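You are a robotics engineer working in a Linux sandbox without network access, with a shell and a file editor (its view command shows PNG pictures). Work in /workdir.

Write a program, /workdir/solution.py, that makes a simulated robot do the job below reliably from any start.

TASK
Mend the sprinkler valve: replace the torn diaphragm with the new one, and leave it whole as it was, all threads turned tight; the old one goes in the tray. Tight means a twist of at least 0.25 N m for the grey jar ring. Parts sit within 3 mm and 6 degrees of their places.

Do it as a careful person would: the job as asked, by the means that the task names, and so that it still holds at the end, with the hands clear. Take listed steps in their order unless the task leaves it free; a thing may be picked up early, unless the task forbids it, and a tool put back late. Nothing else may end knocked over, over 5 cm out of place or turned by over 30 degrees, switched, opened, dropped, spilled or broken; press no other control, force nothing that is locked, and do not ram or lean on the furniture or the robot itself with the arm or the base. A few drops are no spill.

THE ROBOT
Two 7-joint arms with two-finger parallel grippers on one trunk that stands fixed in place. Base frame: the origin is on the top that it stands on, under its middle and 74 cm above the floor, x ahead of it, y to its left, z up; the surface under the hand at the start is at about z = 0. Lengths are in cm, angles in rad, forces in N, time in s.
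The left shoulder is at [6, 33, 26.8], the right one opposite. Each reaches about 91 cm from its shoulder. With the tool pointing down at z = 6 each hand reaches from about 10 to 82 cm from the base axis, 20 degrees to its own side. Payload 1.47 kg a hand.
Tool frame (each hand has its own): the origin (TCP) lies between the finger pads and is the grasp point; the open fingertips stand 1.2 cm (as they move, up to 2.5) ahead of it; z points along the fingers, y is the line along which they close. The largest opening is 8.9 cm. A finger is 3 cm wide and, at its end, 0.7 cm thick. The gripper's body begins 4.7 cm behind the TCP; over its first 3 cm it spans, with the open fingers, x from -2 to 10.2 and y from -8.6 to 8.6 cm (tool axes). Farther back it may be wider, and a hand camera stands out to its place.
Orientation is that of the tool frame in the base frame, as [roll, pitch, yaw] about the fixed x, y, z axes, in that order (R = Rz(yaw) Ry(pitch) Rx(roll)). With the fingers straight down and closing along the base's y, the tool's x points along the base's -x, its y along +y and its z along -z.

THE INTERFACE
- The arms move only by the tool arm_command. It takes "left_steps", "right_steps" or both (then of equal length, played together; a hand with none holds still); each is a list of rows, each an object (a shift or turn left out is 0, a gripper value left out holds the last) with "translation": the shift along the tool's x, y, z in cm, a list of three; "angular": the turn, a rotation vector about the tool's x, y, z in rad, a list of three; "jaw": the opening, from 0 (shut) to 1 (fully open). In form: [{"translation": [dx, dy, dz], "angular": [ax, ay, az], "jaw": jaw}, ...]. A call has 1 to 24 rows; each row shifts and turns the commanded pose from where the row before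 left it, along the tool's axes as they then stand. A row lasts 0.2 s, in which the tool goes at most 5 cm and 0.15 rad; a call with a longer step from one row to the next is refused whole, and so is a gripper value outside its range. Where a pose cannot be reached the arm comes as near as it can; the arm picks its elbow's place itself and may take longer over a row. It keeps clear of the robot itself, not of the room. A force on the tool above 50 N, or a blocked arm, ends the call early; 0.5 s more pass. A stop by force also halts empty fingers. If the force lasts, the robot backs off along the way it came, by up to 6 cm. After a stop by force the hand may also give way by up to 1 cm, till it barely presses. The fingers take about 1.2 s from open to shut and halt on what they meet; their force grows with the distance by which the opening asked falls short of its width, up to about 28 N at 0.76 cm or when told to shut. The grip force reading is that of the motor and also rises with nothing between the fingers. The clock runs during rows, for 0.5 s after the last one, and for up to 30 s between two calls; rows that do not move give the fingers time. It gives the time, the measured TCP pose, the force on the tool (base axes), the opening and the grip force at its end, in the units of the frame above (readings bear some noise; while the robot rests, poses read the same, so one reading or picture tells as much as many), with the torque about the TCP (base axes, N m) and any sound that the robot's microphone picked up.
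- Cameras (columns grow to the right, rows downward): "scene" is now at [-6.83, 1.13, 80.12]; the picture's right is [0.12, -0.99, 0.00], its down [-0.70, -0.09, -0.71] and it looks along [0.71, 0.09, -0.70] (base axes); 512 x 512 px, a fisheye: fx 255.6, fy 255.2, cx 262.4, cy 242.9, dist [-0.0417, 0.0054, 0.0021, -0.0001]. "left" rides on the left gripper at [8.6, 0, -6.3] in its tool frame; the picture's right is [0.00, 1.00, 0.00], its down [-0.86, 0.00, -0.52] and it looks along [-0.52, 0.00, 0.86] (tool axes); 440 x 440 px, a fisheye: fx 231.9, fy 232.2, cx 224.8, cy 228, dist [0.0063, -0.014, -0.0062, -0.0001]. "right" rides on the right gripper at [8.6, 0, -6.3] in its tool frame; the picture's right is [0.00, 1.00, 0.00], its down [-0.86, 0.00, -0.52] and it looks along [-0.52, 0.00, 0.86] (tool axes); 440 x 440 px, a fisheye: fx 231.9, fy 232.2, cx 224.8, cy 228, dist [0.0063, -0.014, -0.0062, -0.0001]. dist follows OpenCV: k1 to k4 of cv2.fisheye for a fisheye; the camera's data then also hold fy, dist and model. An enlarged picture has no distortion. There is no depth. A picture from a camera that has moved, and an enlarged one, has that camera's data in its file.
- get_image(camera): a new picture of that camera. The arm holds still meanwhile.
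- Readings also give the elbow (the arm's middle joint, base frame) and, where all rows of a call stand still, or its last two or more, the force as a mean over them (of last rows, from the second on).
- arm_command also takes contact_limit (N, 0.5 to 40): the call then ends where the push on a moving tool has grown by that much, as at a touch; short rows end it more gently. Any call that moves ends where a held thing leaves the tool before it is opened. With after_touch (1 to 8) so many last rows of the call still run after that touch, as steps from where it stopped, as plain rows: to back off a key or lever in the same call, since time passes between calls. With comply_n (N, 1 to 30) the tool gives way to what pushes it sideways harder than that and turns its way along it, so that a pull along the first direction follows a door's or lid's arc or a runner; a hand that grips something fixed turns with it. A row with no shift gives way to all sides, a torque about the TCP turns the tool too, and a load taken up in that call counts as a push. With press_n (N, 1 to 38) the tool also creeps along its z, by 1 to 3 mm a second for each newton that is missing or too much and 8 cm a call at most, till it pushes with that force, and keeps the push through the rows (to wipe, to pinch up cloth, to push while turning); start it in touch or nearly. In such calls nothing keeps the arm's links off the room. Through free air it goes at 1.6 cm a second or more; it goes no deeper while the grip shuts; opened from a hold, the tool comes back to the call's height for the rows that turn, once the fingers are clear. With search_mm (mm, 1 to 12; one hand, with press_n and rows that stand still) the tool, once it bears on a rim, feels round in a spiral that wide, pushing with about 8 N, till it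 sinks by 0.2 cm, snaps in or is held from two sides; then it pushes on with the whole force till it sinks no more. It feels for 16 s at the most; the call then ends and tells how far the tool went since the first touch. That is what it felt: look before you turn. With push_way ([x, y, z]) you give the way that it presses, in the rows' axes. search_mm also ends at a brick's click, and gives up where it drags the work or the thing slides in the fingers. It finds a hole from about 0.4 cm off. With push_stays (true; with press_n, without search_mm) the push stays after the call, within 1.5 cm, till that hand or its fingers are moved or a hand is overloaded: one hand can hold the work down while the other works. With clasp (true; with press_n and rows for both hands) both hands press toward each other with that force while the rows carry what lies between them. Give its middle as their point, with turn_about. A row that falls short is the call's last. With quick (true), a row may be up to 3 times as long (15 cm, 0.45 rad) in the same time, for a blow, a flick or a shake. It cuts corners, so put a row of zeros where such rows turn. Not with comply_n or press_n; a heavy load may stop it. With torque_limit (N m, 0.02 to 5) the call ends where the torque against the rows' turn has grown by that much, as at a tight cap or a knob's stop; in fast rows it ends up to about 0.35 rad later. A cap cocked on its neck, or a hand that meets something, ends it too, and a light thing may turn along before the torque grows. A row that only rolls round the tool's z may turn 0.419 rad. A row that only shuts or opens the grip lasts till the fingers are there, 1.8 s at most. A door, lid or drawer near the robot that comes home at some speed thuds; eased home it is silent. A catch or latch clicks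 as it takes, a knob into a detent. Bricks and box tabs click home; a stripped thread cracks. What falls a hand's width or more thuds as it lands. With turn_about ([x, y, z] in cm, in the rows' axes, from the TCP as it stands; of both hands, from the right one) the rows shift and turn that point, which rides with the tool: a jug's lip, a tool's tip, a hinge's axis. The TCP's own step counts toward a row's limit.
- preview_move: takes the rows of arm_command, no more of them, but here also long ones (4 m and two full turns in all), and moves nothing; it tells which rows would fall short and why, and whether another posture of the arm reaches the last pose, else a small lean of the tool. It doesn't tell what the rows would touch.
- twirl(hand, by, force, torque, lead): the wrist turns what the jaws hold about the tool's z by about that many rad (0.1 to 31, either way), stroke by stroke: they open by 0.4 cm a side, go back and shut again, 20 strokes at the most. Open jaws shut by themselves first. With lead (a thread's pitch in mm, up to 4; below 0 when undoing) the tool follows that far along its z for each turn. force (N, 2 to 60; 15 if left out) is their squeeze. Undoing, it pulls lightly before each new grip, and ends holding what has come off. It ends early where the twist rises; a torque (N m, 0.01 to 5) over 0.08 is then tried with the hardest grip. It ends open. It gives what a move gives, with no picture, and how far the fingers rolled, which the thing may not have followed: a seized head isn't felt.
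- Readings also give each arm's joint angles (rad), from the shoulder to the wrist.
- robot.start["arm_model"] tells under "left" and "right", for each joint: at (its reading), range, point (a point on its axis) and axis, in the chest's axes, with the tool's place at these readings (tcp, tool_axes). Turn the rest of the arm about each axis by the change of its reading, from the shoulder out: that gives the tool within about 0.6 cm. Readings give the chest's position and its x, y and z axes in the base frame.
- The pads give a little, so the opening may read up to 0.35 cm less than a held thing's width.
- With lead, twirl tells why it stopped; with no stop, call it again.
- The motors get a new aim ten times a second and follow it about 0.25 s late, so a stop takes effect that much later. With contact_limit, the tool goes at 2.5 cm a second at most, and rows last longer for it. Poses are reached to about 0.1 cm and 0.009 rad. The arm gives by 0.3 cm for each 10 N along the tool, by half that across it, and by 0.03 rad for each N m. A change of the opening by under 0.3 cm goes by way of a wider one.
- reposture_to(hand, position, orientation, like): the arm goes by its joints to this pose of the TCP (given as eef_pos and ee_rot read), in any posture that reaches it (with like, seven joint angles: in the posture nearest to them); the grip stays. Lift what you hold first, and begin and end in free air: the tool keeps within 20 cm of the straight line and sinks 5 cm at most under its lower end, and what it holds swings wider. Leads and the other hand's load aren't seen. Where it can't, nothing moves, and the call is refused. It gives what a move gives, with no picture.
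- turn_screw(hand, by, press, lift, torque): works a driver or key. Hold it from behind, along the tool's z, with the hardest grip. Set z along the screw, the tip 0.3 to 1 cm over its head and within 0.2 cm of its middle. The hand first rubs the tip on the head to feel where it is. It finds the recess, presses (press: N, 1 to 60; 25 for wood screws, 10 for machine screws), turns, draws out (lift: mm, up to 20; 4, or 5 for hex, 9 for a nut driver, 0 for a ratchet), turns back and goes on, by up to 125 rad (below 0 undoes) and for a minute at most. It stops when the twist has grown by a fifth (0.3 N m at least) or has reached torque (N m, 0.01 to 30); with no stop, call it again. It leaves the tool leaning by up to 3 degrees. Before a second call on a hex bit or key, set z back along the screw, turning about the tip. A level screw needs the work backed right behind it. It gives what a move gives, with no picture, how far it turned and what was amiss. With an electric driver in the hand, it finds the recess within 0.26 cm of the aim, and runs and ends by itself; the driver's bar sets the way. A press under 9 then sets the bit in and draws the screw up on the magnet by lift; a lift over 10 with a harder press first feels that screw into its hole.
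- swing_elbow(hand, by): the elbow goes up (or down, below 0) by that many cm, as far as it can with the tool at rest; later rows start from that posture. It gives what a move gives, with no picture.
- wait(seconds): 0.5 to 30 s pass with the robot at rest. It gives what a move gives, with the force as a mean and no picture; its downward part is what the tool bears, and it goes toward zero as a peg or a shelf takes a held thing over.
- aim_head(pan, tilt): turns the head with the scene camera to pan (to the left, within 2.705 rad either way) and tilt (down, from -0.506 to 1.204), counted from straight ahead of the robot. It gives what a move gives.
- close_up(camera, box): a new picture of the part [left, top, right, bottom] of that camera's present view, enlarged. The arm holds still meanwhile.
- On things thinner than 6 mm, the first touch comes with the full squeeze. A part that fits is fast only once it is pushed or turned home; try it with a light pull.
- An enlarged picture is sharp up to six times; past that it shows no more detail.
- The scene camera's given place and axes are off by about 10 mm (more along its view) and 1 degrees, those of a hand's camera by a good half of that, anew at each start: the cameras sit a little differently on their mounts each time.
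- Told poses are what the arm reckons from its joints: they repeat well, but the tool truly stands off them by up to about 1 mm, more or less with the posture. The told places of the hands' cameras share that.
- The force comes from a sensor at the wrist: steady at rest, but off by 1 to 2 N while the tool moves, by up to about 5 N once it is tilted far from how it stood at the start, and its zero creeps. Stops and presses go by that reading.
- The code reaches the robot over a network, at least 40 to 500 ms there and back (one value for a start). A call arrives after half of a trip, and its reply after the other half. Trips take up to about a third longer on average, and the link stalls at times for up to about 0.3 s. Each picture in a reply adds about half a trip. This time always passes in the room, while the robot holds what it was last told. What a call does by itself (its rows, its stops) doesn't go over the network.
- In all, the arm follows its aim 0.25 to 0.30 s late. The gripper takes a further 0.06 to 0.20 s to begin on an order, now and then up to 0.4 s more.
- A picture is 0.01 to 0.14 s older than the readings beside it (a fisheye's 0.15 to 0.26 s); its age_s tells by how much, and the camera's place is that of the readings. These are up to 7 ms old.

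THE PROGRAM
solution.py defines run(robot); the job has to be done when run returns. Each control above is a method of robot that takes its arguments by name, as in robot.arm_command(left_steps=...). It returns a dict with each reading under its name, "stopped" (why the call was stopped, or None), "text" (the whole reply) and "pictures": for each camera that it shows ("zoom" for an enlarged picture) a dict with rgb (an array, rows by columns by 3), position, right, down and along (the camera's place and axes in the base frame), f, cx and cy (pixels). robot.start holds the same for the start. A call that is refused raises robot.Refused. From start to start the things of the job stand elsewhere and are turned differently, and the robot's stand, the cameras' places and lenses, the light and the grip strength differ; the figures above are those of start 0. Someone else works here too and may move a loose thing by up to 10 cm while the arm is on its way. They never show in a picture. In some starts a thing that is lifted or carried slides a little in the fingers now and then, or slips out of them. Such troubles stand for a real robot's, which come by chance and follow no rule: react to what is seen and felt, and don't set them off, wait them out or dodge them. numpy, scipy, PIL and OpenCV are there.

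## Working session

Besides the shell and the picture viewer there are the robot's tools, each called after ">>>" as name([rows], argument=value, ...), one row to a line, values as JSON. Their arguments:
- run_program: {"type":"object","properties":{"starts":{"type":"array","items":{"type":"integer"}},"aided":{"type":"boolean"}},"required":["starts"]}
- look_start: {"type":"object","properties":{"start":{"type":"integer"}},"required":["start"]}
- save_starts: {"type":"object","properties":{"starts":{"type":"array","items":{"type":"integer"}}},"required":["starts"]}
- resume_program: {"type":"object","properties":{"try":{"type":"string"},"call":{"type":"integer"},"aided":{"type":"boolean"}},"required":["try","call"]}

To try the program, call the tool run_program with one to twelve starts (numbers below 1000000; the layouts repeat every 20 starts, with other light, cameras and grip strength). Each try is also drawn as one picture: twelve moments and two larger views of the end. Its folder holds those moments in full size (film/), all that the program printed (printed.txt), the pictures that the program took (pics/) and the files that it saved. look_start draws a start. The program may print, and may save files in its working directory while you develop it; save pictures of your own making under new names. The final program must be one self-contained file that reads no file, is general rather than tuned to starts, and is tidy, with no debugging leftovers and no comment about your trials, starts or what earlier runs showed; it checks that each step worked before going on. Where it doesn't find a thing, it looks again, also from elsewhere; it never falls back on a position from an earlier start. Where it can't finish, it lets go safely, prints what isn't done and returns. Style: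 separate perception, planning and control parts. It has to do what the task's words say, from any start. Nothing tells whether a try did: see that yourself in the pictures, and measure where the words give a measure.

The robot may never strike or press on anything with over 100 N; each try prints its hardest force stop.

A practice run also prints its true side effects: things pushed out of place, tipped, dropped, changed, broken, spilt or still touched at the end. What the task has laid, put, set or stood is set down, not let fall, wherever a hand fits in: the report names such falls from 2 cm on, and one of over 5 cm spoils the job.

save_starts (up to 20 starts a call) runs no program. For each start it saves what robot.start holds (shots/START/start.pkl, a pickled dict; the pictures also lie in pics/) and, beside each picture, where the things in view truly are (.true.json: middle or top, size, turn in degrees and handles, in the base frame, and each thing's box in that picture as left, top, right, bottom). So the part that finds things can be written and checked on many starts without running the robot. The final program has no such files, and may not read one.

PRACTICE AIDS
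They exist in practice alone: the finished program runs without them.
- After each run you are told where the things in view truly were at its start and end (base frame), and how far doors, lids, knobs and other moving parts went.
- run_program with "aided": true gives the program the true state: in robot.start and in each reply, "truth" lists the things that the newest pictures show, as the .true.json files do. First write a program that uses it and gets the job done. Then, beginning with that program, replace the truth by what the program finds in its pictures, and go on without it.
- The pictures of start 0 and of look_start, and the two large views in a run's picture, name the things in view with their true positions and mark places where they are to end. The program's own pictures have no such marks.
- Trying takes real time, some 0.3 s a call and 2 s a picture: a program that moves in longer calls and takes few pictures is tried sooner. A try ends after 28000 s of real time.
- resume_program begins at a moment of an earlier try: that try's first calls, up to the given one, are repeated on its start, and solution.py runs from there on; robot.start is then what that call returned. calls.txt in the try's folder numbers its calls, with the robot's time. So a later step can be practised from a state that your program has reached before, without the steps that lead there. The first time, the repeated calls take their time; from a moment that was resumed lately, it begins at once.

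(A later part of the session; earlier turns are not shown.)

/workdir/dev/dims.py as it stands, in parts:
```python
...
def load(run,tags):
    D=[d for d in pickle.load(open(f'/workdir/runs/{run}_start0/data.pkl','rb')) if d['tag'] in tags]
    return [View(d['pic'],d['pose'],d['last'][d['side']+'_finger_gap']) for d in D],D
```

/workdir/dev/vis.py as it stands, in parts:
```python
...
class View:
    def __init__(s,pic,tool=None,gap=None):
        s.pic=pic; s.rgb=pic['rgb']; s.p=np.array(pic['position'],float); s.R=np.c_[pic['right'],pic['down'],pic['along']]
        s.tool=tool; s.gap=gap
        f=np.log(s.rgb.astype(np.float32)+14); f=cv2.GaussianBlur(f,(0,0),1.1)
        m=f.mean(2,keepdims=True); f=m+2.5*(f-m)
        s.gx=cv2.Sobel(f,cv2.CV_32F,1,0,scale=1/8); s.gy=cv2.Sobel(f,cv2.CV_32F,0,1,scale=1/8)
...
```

```bash
mkdir -p /workdir/src; cd /workdir/src; cat > a_models.py <<'E'
"""Replaces the torn diaphragm of a jar-top sprinkler valve.

The ring is unscrewed; ring, bonnet and spring are put on the mat; the torn diaphragm goes into
the tray; the new one, the spring, the bonnet and the ring go back in, and the ring is tightened.
Lengths are in cm and angles in rad. A pose is a 4 x 4 matrix, in the base frame unless noted.
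"""
from collections import namedtuple

import cv2
import numpy as np
from scipy import ndimage
from scipy.optimize import least_squares
from scipy.spatial.transform import Rotation


# ======================================================================================
# Geometry
# ======================================================================================

def frame(position=(0, 0, 0), axes=np.eye(3)):
    pose = np.eye(4)
    pose[:3, :3], pose[:3, 3] = axes, position
    return pose


def turn(x=0.0, y=0.0, z=0.0):
    """The rotation that has the given rotation vector."""
    return cv2.Rodrigues(np.array([x, y, z], float))[0]


def inverse(pose):
    return frame(-pose[:3, :3].T @ pose[:3, 3], pose[:3, :3].T)


def transform(pose, points):
    return np.asarray(points) @ pose[:3, :3].T + pose[:3, 3]


def shifted(pose, x=0.0, y=0.0, z=0.0):
    return frame(pose[:3, 3] + [x, y, z], pose[:3, :3])


def at_height(pose, z):
    return shifted(pose, z=z - pose[2, 3])


def wrap(angle):
    return (angle + np.pi) % (2 * np.pi) - np.pi


def downward(heading):
    """Tool axes with the fingers pointing down and the camera on the side of `heading`."""
    return turn(z=heading) @ np.diag([1.0, -1.0, -1.0])


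def heading_of(pose):
    return np.arctan2(pose[0, 1], -pose[1, 1])


def lean_of(pose):
    """The angle between a pose's z axis and the upright."""
    return np.arccos(np.clip(pose[2, 2], -1, 1))


def apart(a, b):
    """The level distance between two poses."""
    return np.hypot(*(a[:2, 3] - b[:2, 3]))


def lattice(*axes):
    return np.stack(np.meshgrid(*axes, indexing='ij'), -1)


# ======================================================================================
# Models of the parts and of the hand
# ======================================================================================

class Lathe:
    """A body of revolution about z, given by its (radius, z) profile.

    `rims` are the corners of the profile that show as edges; `walls` are the pieces
    (radius, z, radius, z) of the profile whose silhouettes show.
    """
    CELL = 0.02
    SPACING = 0.2

    def __init__(self, profile, rims, walls):
        self.profile, self.walls = np.array(profile, float), walls
        self.radius, self.height = self.profile.max(0)
        section = np.zeros((int(self.height / self.CELL) + 12, int(self.radius / self.CELL) + 16), np.uint8)
        corners = np.round(self.profile / self.CELL + 5).astype(np.int32)
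        corners[self.profile[:, 0] == 0, 0] = 0
        self.section = cv2.erode(cv2.fillPoly(section, [corners], 1), np.ones((5, 5), np.uint8)) > 0
        self.rims, self.rim_tangents = self.circles(self.profile[rims], self.SPACING)
        self.hull = self.circles(self.profile, 0.5)[0]

    @staticmethod
    def circles(corners, spacing):
        points, tangents = [], []
        for radius, z in corners[corners[:, 0] > 0]:
            a = np.linspace(0, 2 * np.pi, max(24, int(2 * np.pi * radius / spacing)), endpoint=False)
            points.append(np.c_[radius * np.cos(a), radius * np.sin(a), 0 * a + z])
            tangents.append(np.c_[-np.sin(a), np.cos(a), 0 * a])
        return np.vstack(points), np.vstack(tangents)

    def contains(self, points):
        row = np.clip(points[..., 2] / self.CELL + 5.5, 0, self.section.shape[0] - 1)
        column = np.minimum(np.hypot(points[..., 0], points[..., 1]) / self.CELL + 5.5, self.section.shape[1] - 1)
        return self.section[row.astype(int), column.astype(int)]

    def edges(self, eye):
        """Points and tangents of the lines that can show as edges from `eye`."""
        points, tangents = [self.rims], [self.rim_tangents]
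        for r0, z0, r1, z1 in self.walls:
            slope = (r1 - r0) / (z1 - z0)
            cosine = (r0 + slope * (eye[2] - z0)) / max(np.hypot(eye[0], eye[1]), 1e-6)
            if abs(cosine) > 0.8:
                continue
            z = np.arange(z0 + self.SPACING / 2, z1, self.SPACING)
            radius = r0 + slope * (z - z0)
            for a in np.arctan2(eye[1], eye[0]) + np.arccos(cosine) * np.array([1, -1]):
                points.append(np.c_[radius * np.cos(a), radius * np.sin(a), z])
                tangents.append(np.tile([slope * np.cos(a), slope * np.sin(a), 1], (len(z), 1)))
        return np.vstack(points), np.vstack(tangents)


class Coil:
    """A right-handed coil spring with closed ends, standing on z = 0."""

    def __init__(self, radius, wire, height, turns):
        self.wire, self.radius, self.height = wire, radius + wire, height
        t = np.linspace(0, turns, 25 * turns)
        z = np.interp(t, [0, 1, turns - 1, turns], [wire, 3.3 * wire, height - 3.3 * wire, height - wire])
        self.line = np.c_[radius * np.cos(2 * np.pi * t), radius * np.sin(2 * np.pi * t), z]
        self.tangents = np.gradient(self.line, axis=0)
        self.tangents /= np.linalg.norm(self.tangents, axis=1, keepdims=True)
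        self.hull = Lathe.circles(np.array([[self.radius, 0], [self.radius, height]]), 0.5)[0]

    def contains(self, points):
        return np.zeros(points.shape[:-1], bool)

    def edges(self, eye):
        across = np.cross(self.tangents, eye - self.line)
        across *= self.wire / np.linalg.norm(across, axis=1, keepdims=True)
        points = np.vstack([self.line + across, self.line - across])
        rays = (eye - points) / np.linalg.norm(eye - points, axis=1, keepdims=True)
        offsets = self.line - points[:, None]
        ahead = np.einsum('ijk,ik->ij', offsets, rays)
        behind_wire = (ahead > 0.25) & ((offsets ** 2).sum(2) - ahead ** 2 < (1.5 * self.wire) ** 2)
        seen = ~behind_wire.any(1)
        return points[seen], np.vstack([self.tangents, self.tangents])[seen]


class Stack:
    """Shapes on a common axis, each with the height of its foot."""

    def __init__(self, layers):
        self.layers = layers
        self.height = max(foot + shape.height for shape, foot in layers)

    def contains(self, points):
        return np.any([shape.contains(points - [0, 0, foot]) for shape, foot in self.layers], axis=0)

    def edges(self, eye):
        found = [(shape.edges(eye - [0, 0, foot]), foot) for shape, foot in self.layers if isinstance(shape, Lathe)]
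        return np.vstack([e[0] + [0, 0, foot] for e, foot in found]), np.vstack([e[1] for e, _ in found])


class Fingers:
    """The hand at a given opening, in the tool frame."""

    def __init__(self, gap):
        self.gap = gap
        self.tip = np.interp(gap, [0, 2.5, 5.8, 7.5, 8.9], [2.45, 2.4, 2.0, 1.65, 1.2])

    def contains(self, points):
        out, back = np.abs(points[..., 1]) - self.gap / 2, self.tip - points[..., 2]
        thickness = np.where(back > 1, 1.6 + np.clip(1.8 * (back - 3.5), 0, 3.6), 0.85)
        return (np.abs(points[..., 0]) < 1.56) & (out > -0.06) & (out < thickness) & (back > -0.1)

    def underside(self):
        """Points on the fingers, their links, the palm, the camera and the wrist."""
        half, flare = self.gap / 2, np.linspace(0, 2.1, 6)
        pieces = [lattice(np.linspace(-1.5, 1.5, 5), [half, half + 0.7], [self.tip]),
                  lattice(np.linspace(-1.5, 1.5, 5), [half + 1.2], [self.tip - 1]),
                  *[np.c_[0 * flare + x, half + 1.3 + 1.8 * flare, self.tip - 3.8 - flare] for x in (-0.8, 0.8)],
                  lattice([-2.2, 0, 2.2], np.linspace(0, 5.2, 5), [-4.7]),
                  lattice(np.linspace(6, 10.4, 4), [0, 2.2], [-4.7]),
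                  lattice([-5.8, -4], [0, 2], [-7.5]),
                  lattice([-5.5, 0, 5.5], [0, 5.5], [-13])]
        side = np.vstack([piece.reshape(-1, 3) for piece in pieces])
        return np.vstack([side, side * [1, -1, 1]])


RING_SHAPE = Lathe([(2.55, 0), (2.85, 0), (2.85, 1.8), (2.71, 2), (1.87, 2), (1.87, 1.71), (2.55, 1.71)],
                   rims=[0, 3, 4, 5], walls=[(2.92, 0.1, 2.92, 1.8)])
BONNET_SHAPE = Lathe([(0, 0), (2.05, 0), (2.05, 0.64), (2.42, 0.64), (2.42, 1), (1.81, 1.03), (1.655, 2.8),
                      (1.4, 3.05), (1.2, 3.05), (1.2, 5.5), (1.05, 5.7), (0, 5.7)],
                     rims=[1, 3, 4, 5, 6, 9, 10], walls=[(1.81, 1.03, 1.655, 2.8), (1.2, 4.1, 1.2, 5.5)])
SPRING_SHAPE = Coil(radius=0.77, wire=0.077, height=2.2, turns=6)
DIAPHRAGM_SHAPE = Lathe([(0, 0), (1.1, 0), (1.1, 0.88), (2.06, 0.9), (2.06, 1.15), (1.85, 1.15), (1.78, 1.3),
                         (1.7, 1.15), (1.37, 1.15), (1.37, 1.4), (0.6, 1.4), (0.6, 3.07), (0.455, 3.2), (0, 3.2)],
                        rims=[1, 3, 4, 9, 10, 11, 12], walls=[(0.6, 1.4, 0.6, 3.07), (1.1, 0, 1.1, 0.88)])
BODY_SHAPE = Lathe([(0, 0), (1.5, 0), (1.5, 6), (2.4, 6.9), (2.4, 8.9), (2.36, 8.96), (2.215, 8.96), (2.14, 8.8),
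                    (2.14, 8.03), (1.75, 8.03), (1.75, 6.5), (0, 6.5)],
                   rims=[5, 6, 7, 8], walls=[(2.4, 7.5, 2.4, 8.8)])

# seat: height of the foot in the valve; entry: how much higher it first meets its guide;
# grip: height of the TCP over the foot; width: the opening that holds it; squeeze: the opening asked for.
Part = namedtuple('Part', 'name shape seat entry grip width squeeze')
RING = Part('jar ring', RING_SHAPE, 8.45, 1.1, 2.5, 5.8, 0.0)
BONNET = Part('bonnet', BONNET_SHAPE, 8.35, 0.65, 5.55, 2.44, 0.0)
SPRING = Part('spring', SPRING_SHAPE, 8.5, 1.8, 3.1, 1.68, 1.3)
TORN = Part('torn diaphragm', DIAPHRAGM_SHAPE, 7.1, 1.0, 4.4, 1.2, 0.0)
NEW = Part('new diaphragm', DIAPHRAGM_SHAPE, 7.1, 1.0, 4.4, 1.2, 0.0)

RING_HOME = 7.7             # height of the ring's foot when it is screwed down
PITCH = 0.25
BOARD = (26.0, 8.6, 1.6)    # length, width and height of the valve's board
PIPES = (25.0, 4.8, 6.6)    # the room that the pipes take up on it
TRAY = (11.0, 9.0, 2.4)
TRAY_FLOOR = 0.4

MAX_GAP = 8.9
SHOULDERS = {'left': np.array([6.0, 33.0]), 'right': np.array([6.0, -33.0])}
NOMINAL_MOUNT = frame([8.6, 0, -6.3], turn(y=-0.5439) @ turn(z=np.pi / 2))


E
cat > b_perception.py <<'E'
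# ======================================================================================
# Perception
# ======================================================================================

EDGE_CONTRAST = 0.04    # the gradient of log colour at which an edge counts half

Sighting = namedtuple('Sighting', 'pose support')


def camera_pose(picture):
    return frame(picture['position'], np.c_[picture['right'], picture['down'], picture['along']])


class View:
    """An enlarged (pinhole) picture with its camera's pose and, for a hand camera, the hand's."""

    def __init__(self, picture, camera, tool=None, gap=None):
        self.rgb, self.f = picture['rgb'], picture['f']
        self.centre = np.array([picture['cx'], picture['cy']])
        self.camera, self.tool = camera, tool
        self.screens = [] if tool is None else [(Fingers(gap), tool)]
        colour = cv2.GaussianBlur(np.log(self.rgb.astype(np.float32) + 14), (0, 0), 1.1)
        grey = colour.mean(2, keepdims=True)
        colour = grey + 2.5 * (colour - grey)
        self.gradients = [cv2.Sobel(colour, cv2.CV_32F, dx, 1 - dx, scale=1 / 8) for dx in (1, 0)]
        self.oriented = None

    def project(self, points, camera=None):
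        local = transform(inverse(self.camera if camera is None else camera), points)
        return self.centre + self.f * local[..., :2] / np.maximum(local[..., 2:], 1e-3)

    def shows(self, pixels):
        return ((pixels > 4) & (pixels < np.array(self.rgb.shape[1::-1]) - 5)).all(-1)

    def scale(self, point):
        """Pixels per cm at a point."""
        return self.f / transform(inverse(self.camera), point)[2]

    def outline(self, shape, pose, screens=(), camera=None):
        """The visible edge points of a placed shape, with their pixels and normals."""
        camera = self.camera if camera is None else camera
        eye = camera[:3, 3]
        points, tangents = shape.edges(transform(inverse(pose), eye))
        placed = transform(pose, points)
        pixels = self.project(placed, camera)
        rays = (eye - placed) / np.linalg.norm(eye - placed, axis=1, keepdims=True)
        steps = np.r_[np.arange(0.06, 1, 0.08), np.arange(1, 8, 0.15)]
        path = placed[:, None] + rays[:, None] * steps[:, None]
        seen = self.shows(pixels)
        for screen, where in [(shape, pose), *screens, *self.screens]:
            seen &= ~screen.contains(transform(inverse(where), path)).any(1)
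        along = self.project(transform(pose, points + 0.01 * tangents), camera) - pixels
        along /= np.linalg.norm(along, axis=1, keepdims=True) + 1e-9
        return points[seen], pixels[seen], np.c_[-along[:, 1], along[:, 0]][seen]

    @staticmethod
    def edge_strength(gx, gy, nx, ny):
        across = np.linalg.norm(gx * nx + gy * ny, axis=-1)
        return np.maximum(0, across - np.linalg.norm(gy * nx - gx * ny, axis=-1))

    def nearest_edges(self, pixels, normals, reach):
        """For each pixel, how far along its normal the likeliest edge lies, and that edge's weight."""
        steps = np.arange(-np.ceil(1.5 * reach) - 1, np.ceil(1.5 * reach) + 1.1, 0.5)
        probes = (pixels[:, None] + steps[:, None] * normals[:, None]).astype(np.float32)
        gx, gy = (cv2.remap(g, probes, None, cv2.INTER_LINEAR) for g in self.gradients)
        strength = self.edge_strength(gx, gy, normals[:, 0, None, None], normals[:, 1, None, None])
        before, here, after = strength[:, :-2], strength[:, 1:-1], strength[:, 2:]
        weight = ((here >= before) & (here > after)) * here / (here + EDGE_CONTRAST)
        best = np.arange(len(pixels)), (weight * np.exp(-0.5 * (steps[1:-1] / reach) ** 2)).argmax(1)
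        bend = np.minimum(before[best] - 2 * here[best] + after[best], -1e-9)
        return steps[1:-1][best[1]] + 0.5 * np.clip(0.5 * (before[best] - after[best]) / bend, -0.5, 0.5), weight[best]

    def support(self, shape, pose, screens=()):
        """The share of a placed shape's visible edges that the picture bears out."""
        _, pixels, normals = self.outline(shape, pose, screens)
        if len(pixels) < 20:
            return 0.0
        offsets, weights = self.nearest_edges(pixels, normals, 1.0)
        return float(np.mean(np.minimum(1, weights / 0.3) * (np.abs(offsets) < 1.2)))

    def best_shift(self, pixels, normals, reach):
        """The shift of an outline, within `reach` pixels, that covers the most edges; and how well."""
        margin = 200
        if self.oriented is None:
            self.oriented = []
            for a in np.arange(8, dtype=np.float32) * np.float32(np.pi / 8):
                strength = self.edge_strength(*self.gradients, np.cos(a), np.sin(a))
                strength = cv2.dilate(strength / (strength + EDGE_CONTRAST), np.ones((3, 3), np.uint8))
                self.oriented.append(np.pad(strength, margin))
        reach = 2 * int(min(reach, margin) / 2)
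        bins = np.round(np.arctan2(normals[:, 1], normals[:, 0]) / (np.pi / 8)).astype(int) % 8
        votes = np.zeros((reach + 1, reach + 1), np.float32)
        for (u, v), k in zip(np.round(pixels).astype(int) + margin, bins):
            votes += self.oriented[k][v - reach:v + reach + 1:2, u - reach:u + reach + 1:2]
        row, column = np.unravel_index(votes.argmax(), votes.shape)
        return 2 * np.array([column, row]) - reach, votes.max() / max(len(pixels), 40)

    def colours(self, points):
        """Masks of mat, wood, red and blue at a grid of points, and of those that are in the picture."""
        pixels = self.project(points).astype(np.float32)
        rgb = cv2.remap(cv2.GaussianBlur(self.rgb, (0, 0), 0.8), pixels, None, cv2.INTER_LINEAR)
        red, green, blue = np.moveaxis(np.log(rgb.astype(np.float32) + 6), -1, 0)
        shown = self.shows(pixels)
        over_red, over_blue = green - red, green - blue
        greenish = shown & (np.minimum(over_red, over_blue) > 0.07)
        tint = [np.median(c[greenish]) if greenish.sum() > 50 else 0.2 for c in (over_red, over_blue)]
        redder, bluer = tint[0] - over_red, tint[1] - over_blue
        return {'shown': shown,
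                'mat': shown & (redder < 0.55 * tint[0]) & (bluer < 0.65 * tint[1]),
                'wood': shown & (redder > 0.2) & (redder < 0.6) & (bluer < 0.05),
                'red': shown & (redder > 0.58) & (bluer > 0),
                'blue': shown & (bluer > 0.45) & (redder < 0.1)}


def fit_edges(shape, views, place, spread, values=None, reaches=(5, 3, 2, 1.5), screens=()):
    """Adjusts some values till a shape's edges lie on those of the views.

    place(values, view) gives the poses of the camera and of the shape; `spread` is how far
    each value is expected to be from zero.
    """
    values = np.zeros(len(spread)) if values is None else values
    for reach in reaches:
        matches = []
        for view in views:
            camera, pose = place(values, view)
            points, pixels, normals = view.outline(shape, pose, screens, camera)
            if len(points):
                offsets, weights = view.nearest_edges(pixels, normals, reach)
                matches.append((view, points, pixels + offsets[:, None] * normals, weights[:, None] * normals))

        def misfit(trial):
            errors = [trial / spread * 0.25]
            for view, points, targets, normals in matches:
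                camera, pose = place(trial, view)
                errors.append(((view.project(transform(pose, points), camera) - targets) * normals).sum(1))
            return np.concatenate(errors)

        values = least_squares(misfit, values, x_scale=spread, loss='cauchy', f_scale=reach / 4, max_nfev=12).x
    return values


def nudged(pose, values):
    """A pose shifted along the base's axes and turned about its own origin."""
    return frame(pose[:3, 3] + values[:3], turn(*values[3:]) @ pose[:3, :3])


def slide_onto(view, shape, pose, reach, screens=()):
    """A pose moved level by up to `reach` to where its outline covers the most edges; and how well."""
    points, pixels, normals = view.outline(shape, pose, screens)
    if len(points) < 20:
        return pose, 0.0
    middle = transform(pose, points.mean(0))
    shift, votes = view.best_shift(pixels, normals, reach * view.scale(middle))
    ray = view.camera[:3, :3] @ np.r_[(view.project(middle) + shift - view.centre) / view.f, 1]
    eye = view.camera[:3, 3]
    return shifted(pose, *(eye + ray * (middle[2] - eye[2]) / ray[2] - middle)), votes


LEVEL = np.array([0.5, 0.5, 1e-4, 1e-5, 1e-5, 1.0])     # spreads for a thing that stands on a known surface
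FREE = np.array([0.5, 0.5, 0.5, 0.15, 0.15, 1.0])


def refine(view, shape, pose, spread=LEVEL, screens=(), reaches=(5, 3, 2, 1.5)):
    """The pose near the given one that fits the view best."""
    spin = 1.0 if isinstance(shape, Coil) else 0.0
    spread = np.array(spread, float)

    def place(values, _):
        return view.camera, nudged(pose, np.r_[values[:5], 0]) @ frame(axes=turn(z=spin * values[5]))

    found = place(fit_edges(shape, [view], place, spread, None, reaches, screens), view)[1]
    return Sighting(found, view.support(shape, found, screens))


def locate(view, shape, guesses, reach, spread=LEVEL, screens=()):
    """Looks for a shape within `reach` of any of the guessed poses."""
    if isinstance(shape, Coil):
        guesses = [guess @ frame(axes=turn(z=a)) for guess in guesses for a in np.arange(8) * np.pi / 4]
    tries = sorted((slide_onto(view, shape, guess, reach, screens) for guess in guesses), key=lambda t: -t[1])
    sightings = []
    for pose, _ in tries[:3]:
        pose = slide_onto(view, shape, pose, 0.4, screens)[0]
        sightings.append(refine(view, shape, pose, spread, screens))
    return max(sightings, key=lambda sighting: sighting.support)


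class Calibration:
    """Finds a hand camera's mount and the valve's axis together, from views of the valve."""
    SPREAD = np.array([0.7, 0.7, 0.7, 0.012, 0.012, 0.012, 2.0, 2.0])

    def __init__(self, shape, guess):
        self.shape, self.guess = shape, guess
        self.values = np.zeros(8)
        self.views, self.anchors = [], []

    def mount(self, values=None):
        values = self.values if values is None else values
        return NOMINAL_MOUNT @ frame(values[:3], turn(*values[3:6]))

    def valve(self, values=None):
        return shifted(self.guess, *(self.values if values is None else values)[6:])

    def place(self, values, view):
        return view.tool @ self.mount(values), self.valve(values)

    def add(self, view, reach):
        """Takes in a view in which the valve may be up to `reach` off its expected place."""
        view.camera = self.place(self.values, view)[0]
        tries = [slide_onto(view, self.shape, shifted(self.valve(), z=z), reach) for z in (-1, 0, 1)]
        pose = slide_onto(view, self.shape, max(tries, key=lambda t: t[1])[0], 0.5)[0]
        pose = refine(view, self.shape, pose, [0.5, 0.5, 1, 0.02, 0.02, 1], reaches=(6, 4, 3, 2)).pose
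        if view.support(self.shape, pose) < 0.4:
            return False
        points = view.outline(self.shape, pose)[0][::10]
        self.views.append(view)
        self.anchors.append((points, view.project(transform(pose, points))))

        def misfit(values):
            errors = [values / self.SPREAD]
            for seen, (local, pixels) in zip(self.views, self.anchors):
                camera, valve = self.place(values, seen)
                errors.append(0.3 * (seen.project(transform(valve, local), camera) - pixels).ravel())
            return np.concatenate(errors)

        self.values = least_squares(misfit, self.values, x_scale=self.SPREAD).x
        return True

    def finish(self):
        """Fits all views at once and gives the support of each."""
        self.values = fit_edges(self.shape, self.views, self.place, self.SPREAD, self.values, (4, 3, 2, 1.5))
        for view in self.views:
            view.camera = self.place(self.values, view)[0]
        return [view.support(self.shape, self.valve()) for view in self.views]


def inside_box(points, pose, size, margin=0.0):
    """Which points lie over a level rectangle."""
    local = np.abs((points[..., :2] - pose[:2, 3]) @ pose[:2, :2])
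    return (local[..., 0] < size[0] / 2 + margin) & (local[..., 1] < size[1] / 2 + margin)


def find_rectangle(points, filled, edged, size):
    """The pose of the rectangle that best fits a top-down grid of evidence, and a score up to 1.

    `filled` is 1 where the thing's colour shows, -1 where it doesn't and 0 where that is unknown;
    `edged` is the same for the colour that is wanted just inside the rectangle's border.
    """
    cell = points[1, 0, 0] - points[0, 0, 0]
    half = int((np.hypot(*size[:2]) / 2 + 1.5) / cell)
    patch = lattice(*[np.arange(-half, half + 1) * cell] * 2)

    def best_at(angle):
        pose = frame(axes=turn(z=angle))
        core, body, around = (inside_box(patch, pose, size, m).astype(np.float32) for m in (-1.2, 0, 1.2))
        layers = [(filled, body), (edged, body - core), (-filled, around - body)]
        scores = sum(cv2.filter2D(image.astype(np.float32), -1, kernel / kernel.sum(), borderType=cv2.BORDER_CONSTANT)
                     for image, kernel in layers) / 3
        peak = np.unravel_index(scores.argmax(), scores.shape)
        return float(scores[peak]), angle, points[peak][:2]

    _, angle, _ = max((best_at(a) for a in np.radians(np.arange(0, 180, 6))), key=lambda t: t[0])
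    score, angle, middle = max((best_at(angle + a) for a in np.radians(np.arange(-4, 5))), key=lambda t: t[0])
    return Sighting(frame([*middle, 0], turn(z=angle)), score)


def find_board(view, points):
    colours = view.colours(points + [0, 0, BOARD[2]])
    shown = colours['shown']
    return find_rectangle(points, shown - 2.0 * colours['mat'], 2.0 * colours['wood'] - shown, BOARD)


def find_tray(view, points, hidden=False):
    colours = view.colours(points + [0, 0, TRAY[2] / 2])
    red = (2.0 * colours['red'] - colours['shown']) * ~np.asarray(hidden)
    return find_rectangle(points, red, red, TRAY)


def blobs(points, mask, smallest, largest):
    """The middles of a top-down mask's patches whose areas lie within the given bounds."""
    area = (points[1, 0, 0] - points[0, 0, 0]) ** 2
    labels, count = ndimage.label(mask, np.ones((3, 3)))
    patches = (points[labels == k] for k in range(1, count + 1))
    return [frame(patch.mean(0)) for patch in patches if smallest <= len(patch) * area <= largest]


E
cd /workdir; cat > dev/off.py <<'E'
import sys,pickle,time,glob
src=''.join(open(f).read() for f in sorted(glob.glob('/workdir/src/[a-y]_*.py')))
exec(compile(src,'core','exec'))
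from PIL import Image
np.set_printoptions(suppress=True,precision=3,linewidth=200)
def overlay(view,items,scale=1,screens=()):
    im=cv2.resize(view.rgb,None,fx=scale,fy=scale,interpolation=cv2.INTER_CUBIC)
    for shape,pose in items:
        for u,v in view.outline(shape,pose,screens)[1]: cv2.circle(im,(int(((u+.5)*scale-.5)*16),int(((v+.5)*scale-.5)*16)),14,(255,0,255),-1,cv2.LINE_AA,4)
    return im
def sheet(ims,cols,path='/workdir/pics/a.png'):
    ims=list(ims)+[ims[0]*0]*(-len(ims)%cols)
    Image.fromarray(np.vstack([np.hstack(ims[i:i+cols]) for i in range(0,len(ims),cols)])).save(path)
def handviews(D,mount=NOMINAL_MOUNT):
    tools=[camera_pose(d['pic'])@inverse(NOMINAL_MOUNT) for d in D]
    off=np.mean([t[:3,3]-d['pose'][0] for t,d in zip(tools,D)],0)
    return [View(d['pic'],shifted(t,*-off)@mount,shifted(t,*-off),d['last'][d['side']+'_finger_gap']) for t,d in zip(tools,D)]
E
cat > dev/t1.py <<'E'
exec(open('/workdir/dev/off.py').read())
ims=[]
pts=lattice(np.arange(-2,62,0.4),np.arange(-44,44,0.4),[0.])[:,:,0]
for s in (1,2,4,5,7,8,10,11,15,16):
    D=pickle.load(open(f'/workdir/runs/013_start{s}/data.pkl','rb')); T={t['name']:t for t in D[0]['truth']}
    t0=time.time(); v=View(D[0]['pic'],camera_pose(D[0]['pic']))
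    b=find_board(v,pts); tr=find_tray(v,pts); bl=blobs(pts,v.colours(pts+[0,0,1.8])['blue'],1,14)
    Vt=np.array(T['grey jar ring']['centre'][:2]); e=b.pose[:2,3]-Vt
    yaw=lambda p:np.degrees(np.arctan2(p[1,0],p[0,0]))
    print(s,'board err',e,round(yaw(b.pose)),round(b.support,2),'tray',tr.pose[:2,3]-e-T['tray']['centre'][:2],round((yaw(tr.pose)-T['tray']['yaw']+90)%180-90),round(tr.support,2),'blue',[p[:2,3]-e-T['new diaphragm']['centre'][:2] for p in bl],round(time.time()-t0,1))
    t0=time.time(); shape=Stack([(BODY_SHAPE,0),(BONNET_SHAPE,8.3),(RING_SHAPE,7.7)]); c=Calibration(shape,frame([*b.pose[:2,3],0])); views=handviews(D[1:])
    ok=[c.add(w,4 if i==0 else 2) for i,w in enumerate(views)]; v0=c.values.copy(); sup=c.finish()
    print('    cal',ok,c.values[:3],c.values[3:6]*1000,'V err',c.valve()[:2,3]-Vt,np.array(sup),round(time.time()-t0,1))
    print('      per view',np.array([refine(w,shape,c.valve()).pose[:2,3]-c.valve()[:2,3] for w in views]).ravel())
    if s in (1,5,8,11): ims+=[overlay(w,[(shape,c.valve())]) for w in views[0:5:2]]
sheet(ims,3)
E
python dev/t1.py
```

```text
1 board err [2.7 0.2] 91 0.49 tray [ 0.8 -0.4] -1 0.8 blue [array([-0.922, -0.213])] 0.5
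    cal [True, True, True, True, True] [-0.072  0.107 -0.36 ] [ 3.06   0.076 -7.416] V err [0.005 0.   ] [0.712 0.736 0.707 0.693 0.684] 1.3
      per view [-0.004  0.001 -0.016 -0.011  0.005 -0.004  0.001  0.004 -0.     0.008]
2 board err [2.9 0.8] 89 0.47 tray [-0.4 -0.3] -2 0.89 blue [array([-0.915, -0.068])] 0.6
    cal [True, True, True, True, True] [-0.013 -0.356  0.845] [ 6.868  9.505 -0.453] V err [-0.027 -0.046] [0.712 0.696 0.755 0.691 0.732] 1.1
      per view [ 0.004 -0.003  0.006  0.007 -0.004  0.002  0.002  0.005 -0.002 -0.006]
4 board err [ 1.7 -2.2] 89 0.49 tray [-0.1  0.1] -2 0.89 blue [array([-0.235, -0.4  ])] 0.6
    cal [True, True, True, True, True] [ 0.597  0.497 -0.724] [5.395 0.689 2.18 ] V err [ 0.056 -0.003] [0.668 0.744 0.62  0.654 0.662] 1.3
      per view [-0.001  0.003  0.005 -0.005  0.019  0.024 -0.004 -0.005 -0.006 -0.002]
5 board err [0.3 1. ] 90 0.49 tray [-0.7 -0.2] -1 0.9 blue [array([-14.4, -35. ]), array([-1.011, -0.24 ]), array([ 15.621, -54.274])] 0.5
    cal [True, True, True, True, True] [-0.5    0.644 -0.274] [-2.341  0.427 -0.986] V err [-0.033 -0.   ] [0.669 0.746 0.723 0.7   0.705] 1.2
      per view [-0.003 -0.003  0.004  0.001 -0.002  0.006  0.004  0.012 -0.007 -0.01 ]
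7 board err [1.1 1. ] 90 0.53 tray [-0.2 -0.1] 0 0.86 blue [array([-0.655, -0.316]), array([ 31.257, -58.129])] 0.6
    cal [True, True, True, True, True] [ 0.021  0.35  -0.489] [ 3.067 16.256  1.027] V err [-0.093  0.038] [0.639 0.675 0.689 0.662 0.665] 1.2
      per view [ 0.001  0.    -0.004  0.003 -0.    -0.008  0.001  0.005  0.004 -0.001]Traceback (most recent call last):
  File "/workdir/dev/t1.py", line 10, in <module>
    print(s,'board err',e,round(yaw(b.pose)),round(b.support,2),'tray',tr.pose[:2,3]-e-T['tray']['centre'][:2],round((yaw(tr.pose)-T['tray']['yaw']+90)%180-90),round(tr.support,2),'blue',[p[:2,3]-e-T['new diaphragm']['centre'][:2] for p in bl],round(time.time()-t0,1))
                                                                                       ~^^^^^^^^
KeyError: 'tray'
```

```bash
cd /workdir; sed -i "s/T={t\['name'\]:t for t in D\[0\]\['truth'\]}/T={'tray':dict(centre=[0,0],yaw=0),'new diaphragm':dict(centre=[0,0]),**{t['name']:t for t in D[0]['truth']}}/; s/for s in (1,2,4,5,7,8,10,11,15,16)/for s in (1,5,8,10,11,15,16)/" dev/t1.py; cat >> dev/t1.py <<'E'
ims=[]
for s in (1,2,4,5,7,8,10,11,15,16):
    D=pickle.load(open(f'/workdir/runs/013_start{s}/data.pkl','rb')); v=View(D[0]['pic'],camera_pose(D[0]['pic']))
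    c=v.colours(pts); im=np.zeros(pts.shape,np.uint8)+90
    for k,col in (('mat',(0,140,0)),('wood',(220,180,90)),('red',(255,0,0)),('blue',(0,0,255))): im[c[k]]=col
    ims.append(cv2.resize(im[::-1,::-1],None,fx=1.5,fy=1.5,interpolation=cv2.INTER_NEAREST))
sheet(ims,4,'/workdir/pics/b.png')
E
python dev/t1.py | tail -15
```

```text
8 board err [ 0.3 -1.2] 94 0.41 tray [12.5 -8.8] -22 0.79 blue [array([-0.7  ,  0.161]), array([  1.071, -31.014]), array([38.367, 34.783])] 0.5
    cal [True, True, True, True, True] [ 0.056 -0.488  0.814] [-8.628 12.769  0.74 ] V err [-0.018  0.018] [0.679 0.64  0.665 0.651 0.638] 1.1
      per view [-0.002 -0.006  0.009  0.01  -0.006 -0.008  0.007  0.013 -0.002 -0.004]
10 board err [2.9 0.2] 89 0.47 tray [ 0.1 -0.1] 0 0.8 blue [array([-0.628,  0.323])] 0.5
    cal [True, True, True, True, True] [ 0.176 -0.07   0.368] [3.943 1.666 7.093] V err [ 0.005 -0.04 ] [0.656 0.667 0.67  0.697 0.718] 1.1
      per view [-0.005 -0.001 -0.001 -0.004  0.003  0.001  0.002  0.006 -0.002  0.002]
11 board err [-0.1  0.4] 91 0.5 tray [0.5 0.6] -2 0.91 blue [array([0.775, 0.138])] 0.6
    cal [True, True, True, True, True] [-0.036 -0.191  0.597] [-8.091 -4.505 -9.955] V err [-0.004 -0.032] [0.683 0.762 0.751 0.685 0.702] 1.1
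      per view [-0.002 -0.001  0.003 -0.003  0.006  0.007  0.003  0.004 -0.008  0.003]
15 board err [-2.7  0.2] 91 0.49 tray [0.6 0.2] -2 0.88 blue [array([ 0.086, -0.025]), array([48.8  , 29.515])] 0.5
    cal [True, True, True, True, True] [-0.326 -0.924  0.088] [-7.723 -4.719 10.475] V err [ 0.055 -0.083] [0.735 0.719 0.526 0.664 0.714] 1.2
      per view [ 0.     0.002  0.004 -0.005  0.025  0.042 -0.003 -0.005 -0.008  0.006]
16 board err [-3.3  0.4] 91 0.54 tray [ 1.  -0.2] 1 0.9 blue [array([ 0.873, -0.24 ])] 0.5
    cal [True, True, True, True, True] [ 0.09  -0.194 -0.167] [ -3.185 -12.276 -11.828] V err [-0.029  0.007] [0.71  0.729 0.698 0.687 0.563] 1.1
      per view [ 0.001 -0.003  0.002  0.01  -0.012 -0.009  0.002  0.004  0.027 -0.038]
```

View /workdir/pics/b.png

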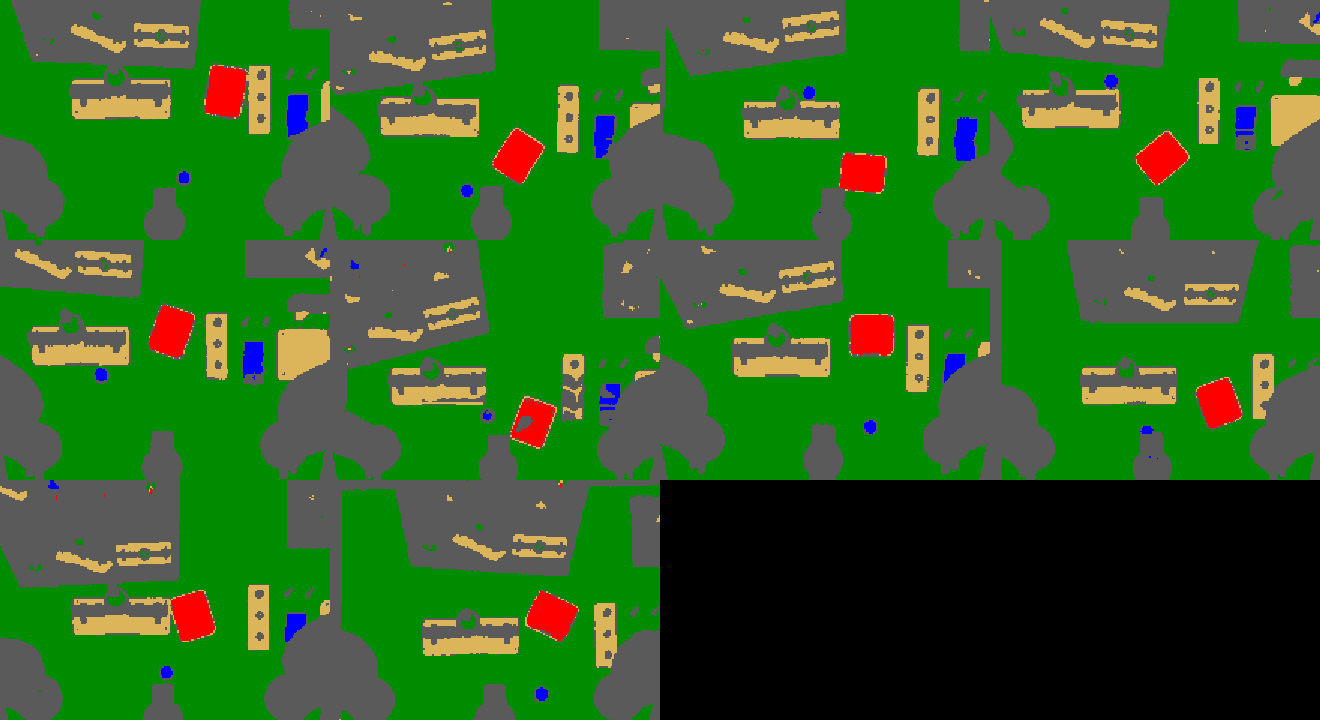

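```bash
cd /workdir; sed -i "s/'red': shown \& (redder > 0.58) \& (bluer > 0)/'red': shown \& (redder > 0.42) \& (bluer > 0.02)/; s/(redder < 0.6) \& (bluer < 0.05)/(redder < 0.6) \& (bluer < 0.02)/" src/b_perception.py; cat > dev/t2.py <<'E'
exec(open('/workdir/dev/off.py').read())
M=NOMINAL_MOUNT@frame([-0.6984,0.1257,1.1074],turn(-0.0034,-0.0029,0.002))
cases=[('008','ring table',RING,(19.9,-8,0)),('008','bonnet table',BONNET,(37.1,0,0)),('008','bonnet valve',BONNET,(27.5,11,8.35)),('008','spring valve',SPRING,(27.5,11,8.5)),('009','spring table',SPRING,(26.1,-2.9,0)),
('009','old valve',TORN,(27.5,11,7.1)),('011','old tray',TORN,(33.2,-12.5,.4)),('011','new table',NEW,(17.5,2.5,0)),('014','dia in',NEW,(27.5,11,7.1)),('014','spring in',SPRING,(27.5,11,8.5)),('014','bonnet in',BONNET,(27.5,11,8.35))]
ims=[]; rng=np.random.default_rng(0)
for run,tag,part,p in cases:
    DD=pickle.load(open(f'/workdir/runs/{run}_start0/data.pkl','rb')); VV=[v for v,d in zip(handviews(DD,M),DD) if d['tag']==tag]
    scr=[(BODY_SHAPE,frame([27.5,11,0]))]+([(DIAPHRAGM_SHAPE,frame([27.5,11,7.1]))] if part is SPRING else []) if p[2]>1 else []
    for i,v in enumerate(VV[:3]):
        t0=time.time(); g=frame(np.array(p)+[*rng.uniform(-1,1,2),0]); s=locate(v,part.shape,[g],2,screens=scr); t=time.time()-t0
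        f=refine(v,part.shape,s.pose,FREE,scr)
        wrong=[round(locate(v,q.shape,[g],2,screens=scr).support,2) for q in (RING,BONNET,SPRING,NEW) if q.shape is not part.shape]
        print(tag,s.pose[:3,3]-p,round(s.support,2),'free',f.pose[:3,3]-s.pose[:3,3],f.pose[:2,2],round(f.support,2),'wrong',wrong,round(t,2))
        if i==0: ims.append(overlay(v,[(part.shape,s.pose)],screens=scr)[::1,::1])
sheet([cv2.resize(i,(380,380),interpolation=cv2.INTER_AREA) for i in ims],4)
E
python dev/t2.py
```

```text
ring table [ 0.02  -0.088 -0.   ] 0.55 free [ 0.056  0.09  -0.079] [-0.001 -0.013] 0.7 wrong [0.26, 0.32, 0.4] 0.11
ring table [ 0.067 -0.035 -0.   ] 0.69 free [ 0.02   0.065 -0.099] [-0.007 -0.018] 0.8 wrong [0.28, 0.24, 0.28] 0.1
ring table [ 0.042 -0.081 -0.   ] 0.66 free [ 0.029  0.07  -0.152] [-0.004 -0.009] 0.82 wrong [0.23, 0.22, 0.28] 0.1
bonnet table [-0.024 -0.052 -0.   ] 0.74 free [ 0.03   0.018 -0.058] [ 0.002 -0.001] 0.85 wrong [0.26, 0.4, 0.34] 0.09
bonnet table [ 0.103 -0.037  0.   ] 0.77 free [-0.031 -0.005  0.069] [-0.001 -0.003] 0.81 wrong [0.29, 0.45, 0.3] 0.09
bonnet table [ 0.067 -0.087 -0.   ] 0.78 free [ 0.024  0.01  -0.036] [-0.004 -0.002] 0.78 wrong [0.4, 0.42, 0.36] 0.09
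bonnet valve [-0.094  0.019 -0.   ] 0.72 free [ 0.016  0.041 -0.079] [-0.    -0.006] 0.87 wrong [0.28, 0.28, 0.32] 0.1
bonnet valve [ 0.007 -0.01  -0.   ] 0.81 free [-0.037  0.002 -0.094] [-0.001  0.002] 0.86 wrong [0.24, 0.3, 0.31] 0.1
bonnet valve [ 0.014  0.009 -0.   ] 0.57 free [-0.06   0.017 -0.115] [-0.004  0.003] 0.88 wrong [0.25, 0.27, 0.3] 0.12
spring valve [-0.017  0.055  0.   ] 0.61 free [-0.032  0.008  0.122] [-0.007 -0.04 ] 0.61 wrong [0.33, 0.31, 0.34] 0.21
spring valve [ 0.122 -0.003  0.   ] 0.55 free [ 1.224 -0.243  1.921] [ 0.119 -0.034] 0.29 wrong [0.3, 0.26, 0.48] 0.24
spring valve [0.032 0.076 0.   ] 0.5 free [0.034 0.098 0.202] [0.007 0.046] 0.31 wrong [0.24, 0.3, 0.38] 0.24
spring table [-0.008  0.016 -0.   ] 0.38 free [ 0.092  0.274 -0.282] [-0.007 -0.025] 0.65 wrong [0.35, 0.26, 0.29] 0.25
spring table [ 0.041  0.038 -0.   ] 0.53 free [ 0.028  0.062 -0.044] [-0.008 -0.009] 0.56 wrong [0.23, 0.2, 0.24] 0.23
spring table [ 0.011 -0.022 -0.   ] 0.54 free [-0.019  0.027 -0.017] [ 0.009 -0.02 ] 0.66 wrong [0.22, 0.2, 0.3] 0.24
old valve [-0.012  0.085 -0.   ] 0.71 free [ 0.035  0.048 -0.114] [ 0.001 -0.002] 0.77 wrong [0.35, 0.36, 0.28] 0.09
old valve [ 0.018  0.102 -0.   ] 0.74 free [-0.036 -0.042 -0.076] [0.001 0.002] 0.79 wrong [0.38, 0.29, 0.32] 0.1
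old valve [ 0.007  0.024 -0.   ] 0.75 free [-0.027  0.027 -0.052] [ 0.001 -0.002] 0.77 wrong [0.39, 0.35, 0.27] 0.09
old tray [-0.01   0.046 -0.   ] 0.77 free [ 0.018  0.04  -0.075] [ 0.001 -0.007] 0.78 wrong [0.39, 0.33, 0.4] 0.09
new table [ 0.038  0.022 -0.   ] 0.79 free [-0.022  0.023 -0.061] [ 0.004 -0.002] 0.83 wrong [0.32, 0.29, 0.32] 0.11
new table [ 0.069  0.022 -0.   ] 0.79 free [ 0.009  0.023 -0.043] [-0.002 -0.002] 0.8 wrong [0.35, 0.28, 0.28] 0.09
new table [ 0.07  -0.022 -0.   ] 0.85 free [ 0.013  0.003 -0.035] [0.001 0.006] 0.84 wrong [0.35, 0.26, 0.26] 0.09
dia in [-0.003 -0.037  0.   ] 0.84 free [ 0.021 -0.024  0.045] [-0.002  0.004] 0.83 wrong [0.4, 0.31, 0.3] 0.09
spring in [ 0.195  0.104 -0.   ] 0.3 free [-0.216  0.142 -0.407] [0.019 0.001] 0.35 wrong [0.41, 0.29, 0.37] 0.23
bonnet in [ 0.088 -0.076 -0.   ] 0.84 free [-0.016  0.005 -0.022] [0.003 0.   ] 0.87 wrong [0.29, 0.29, 0.26] 0.09
```

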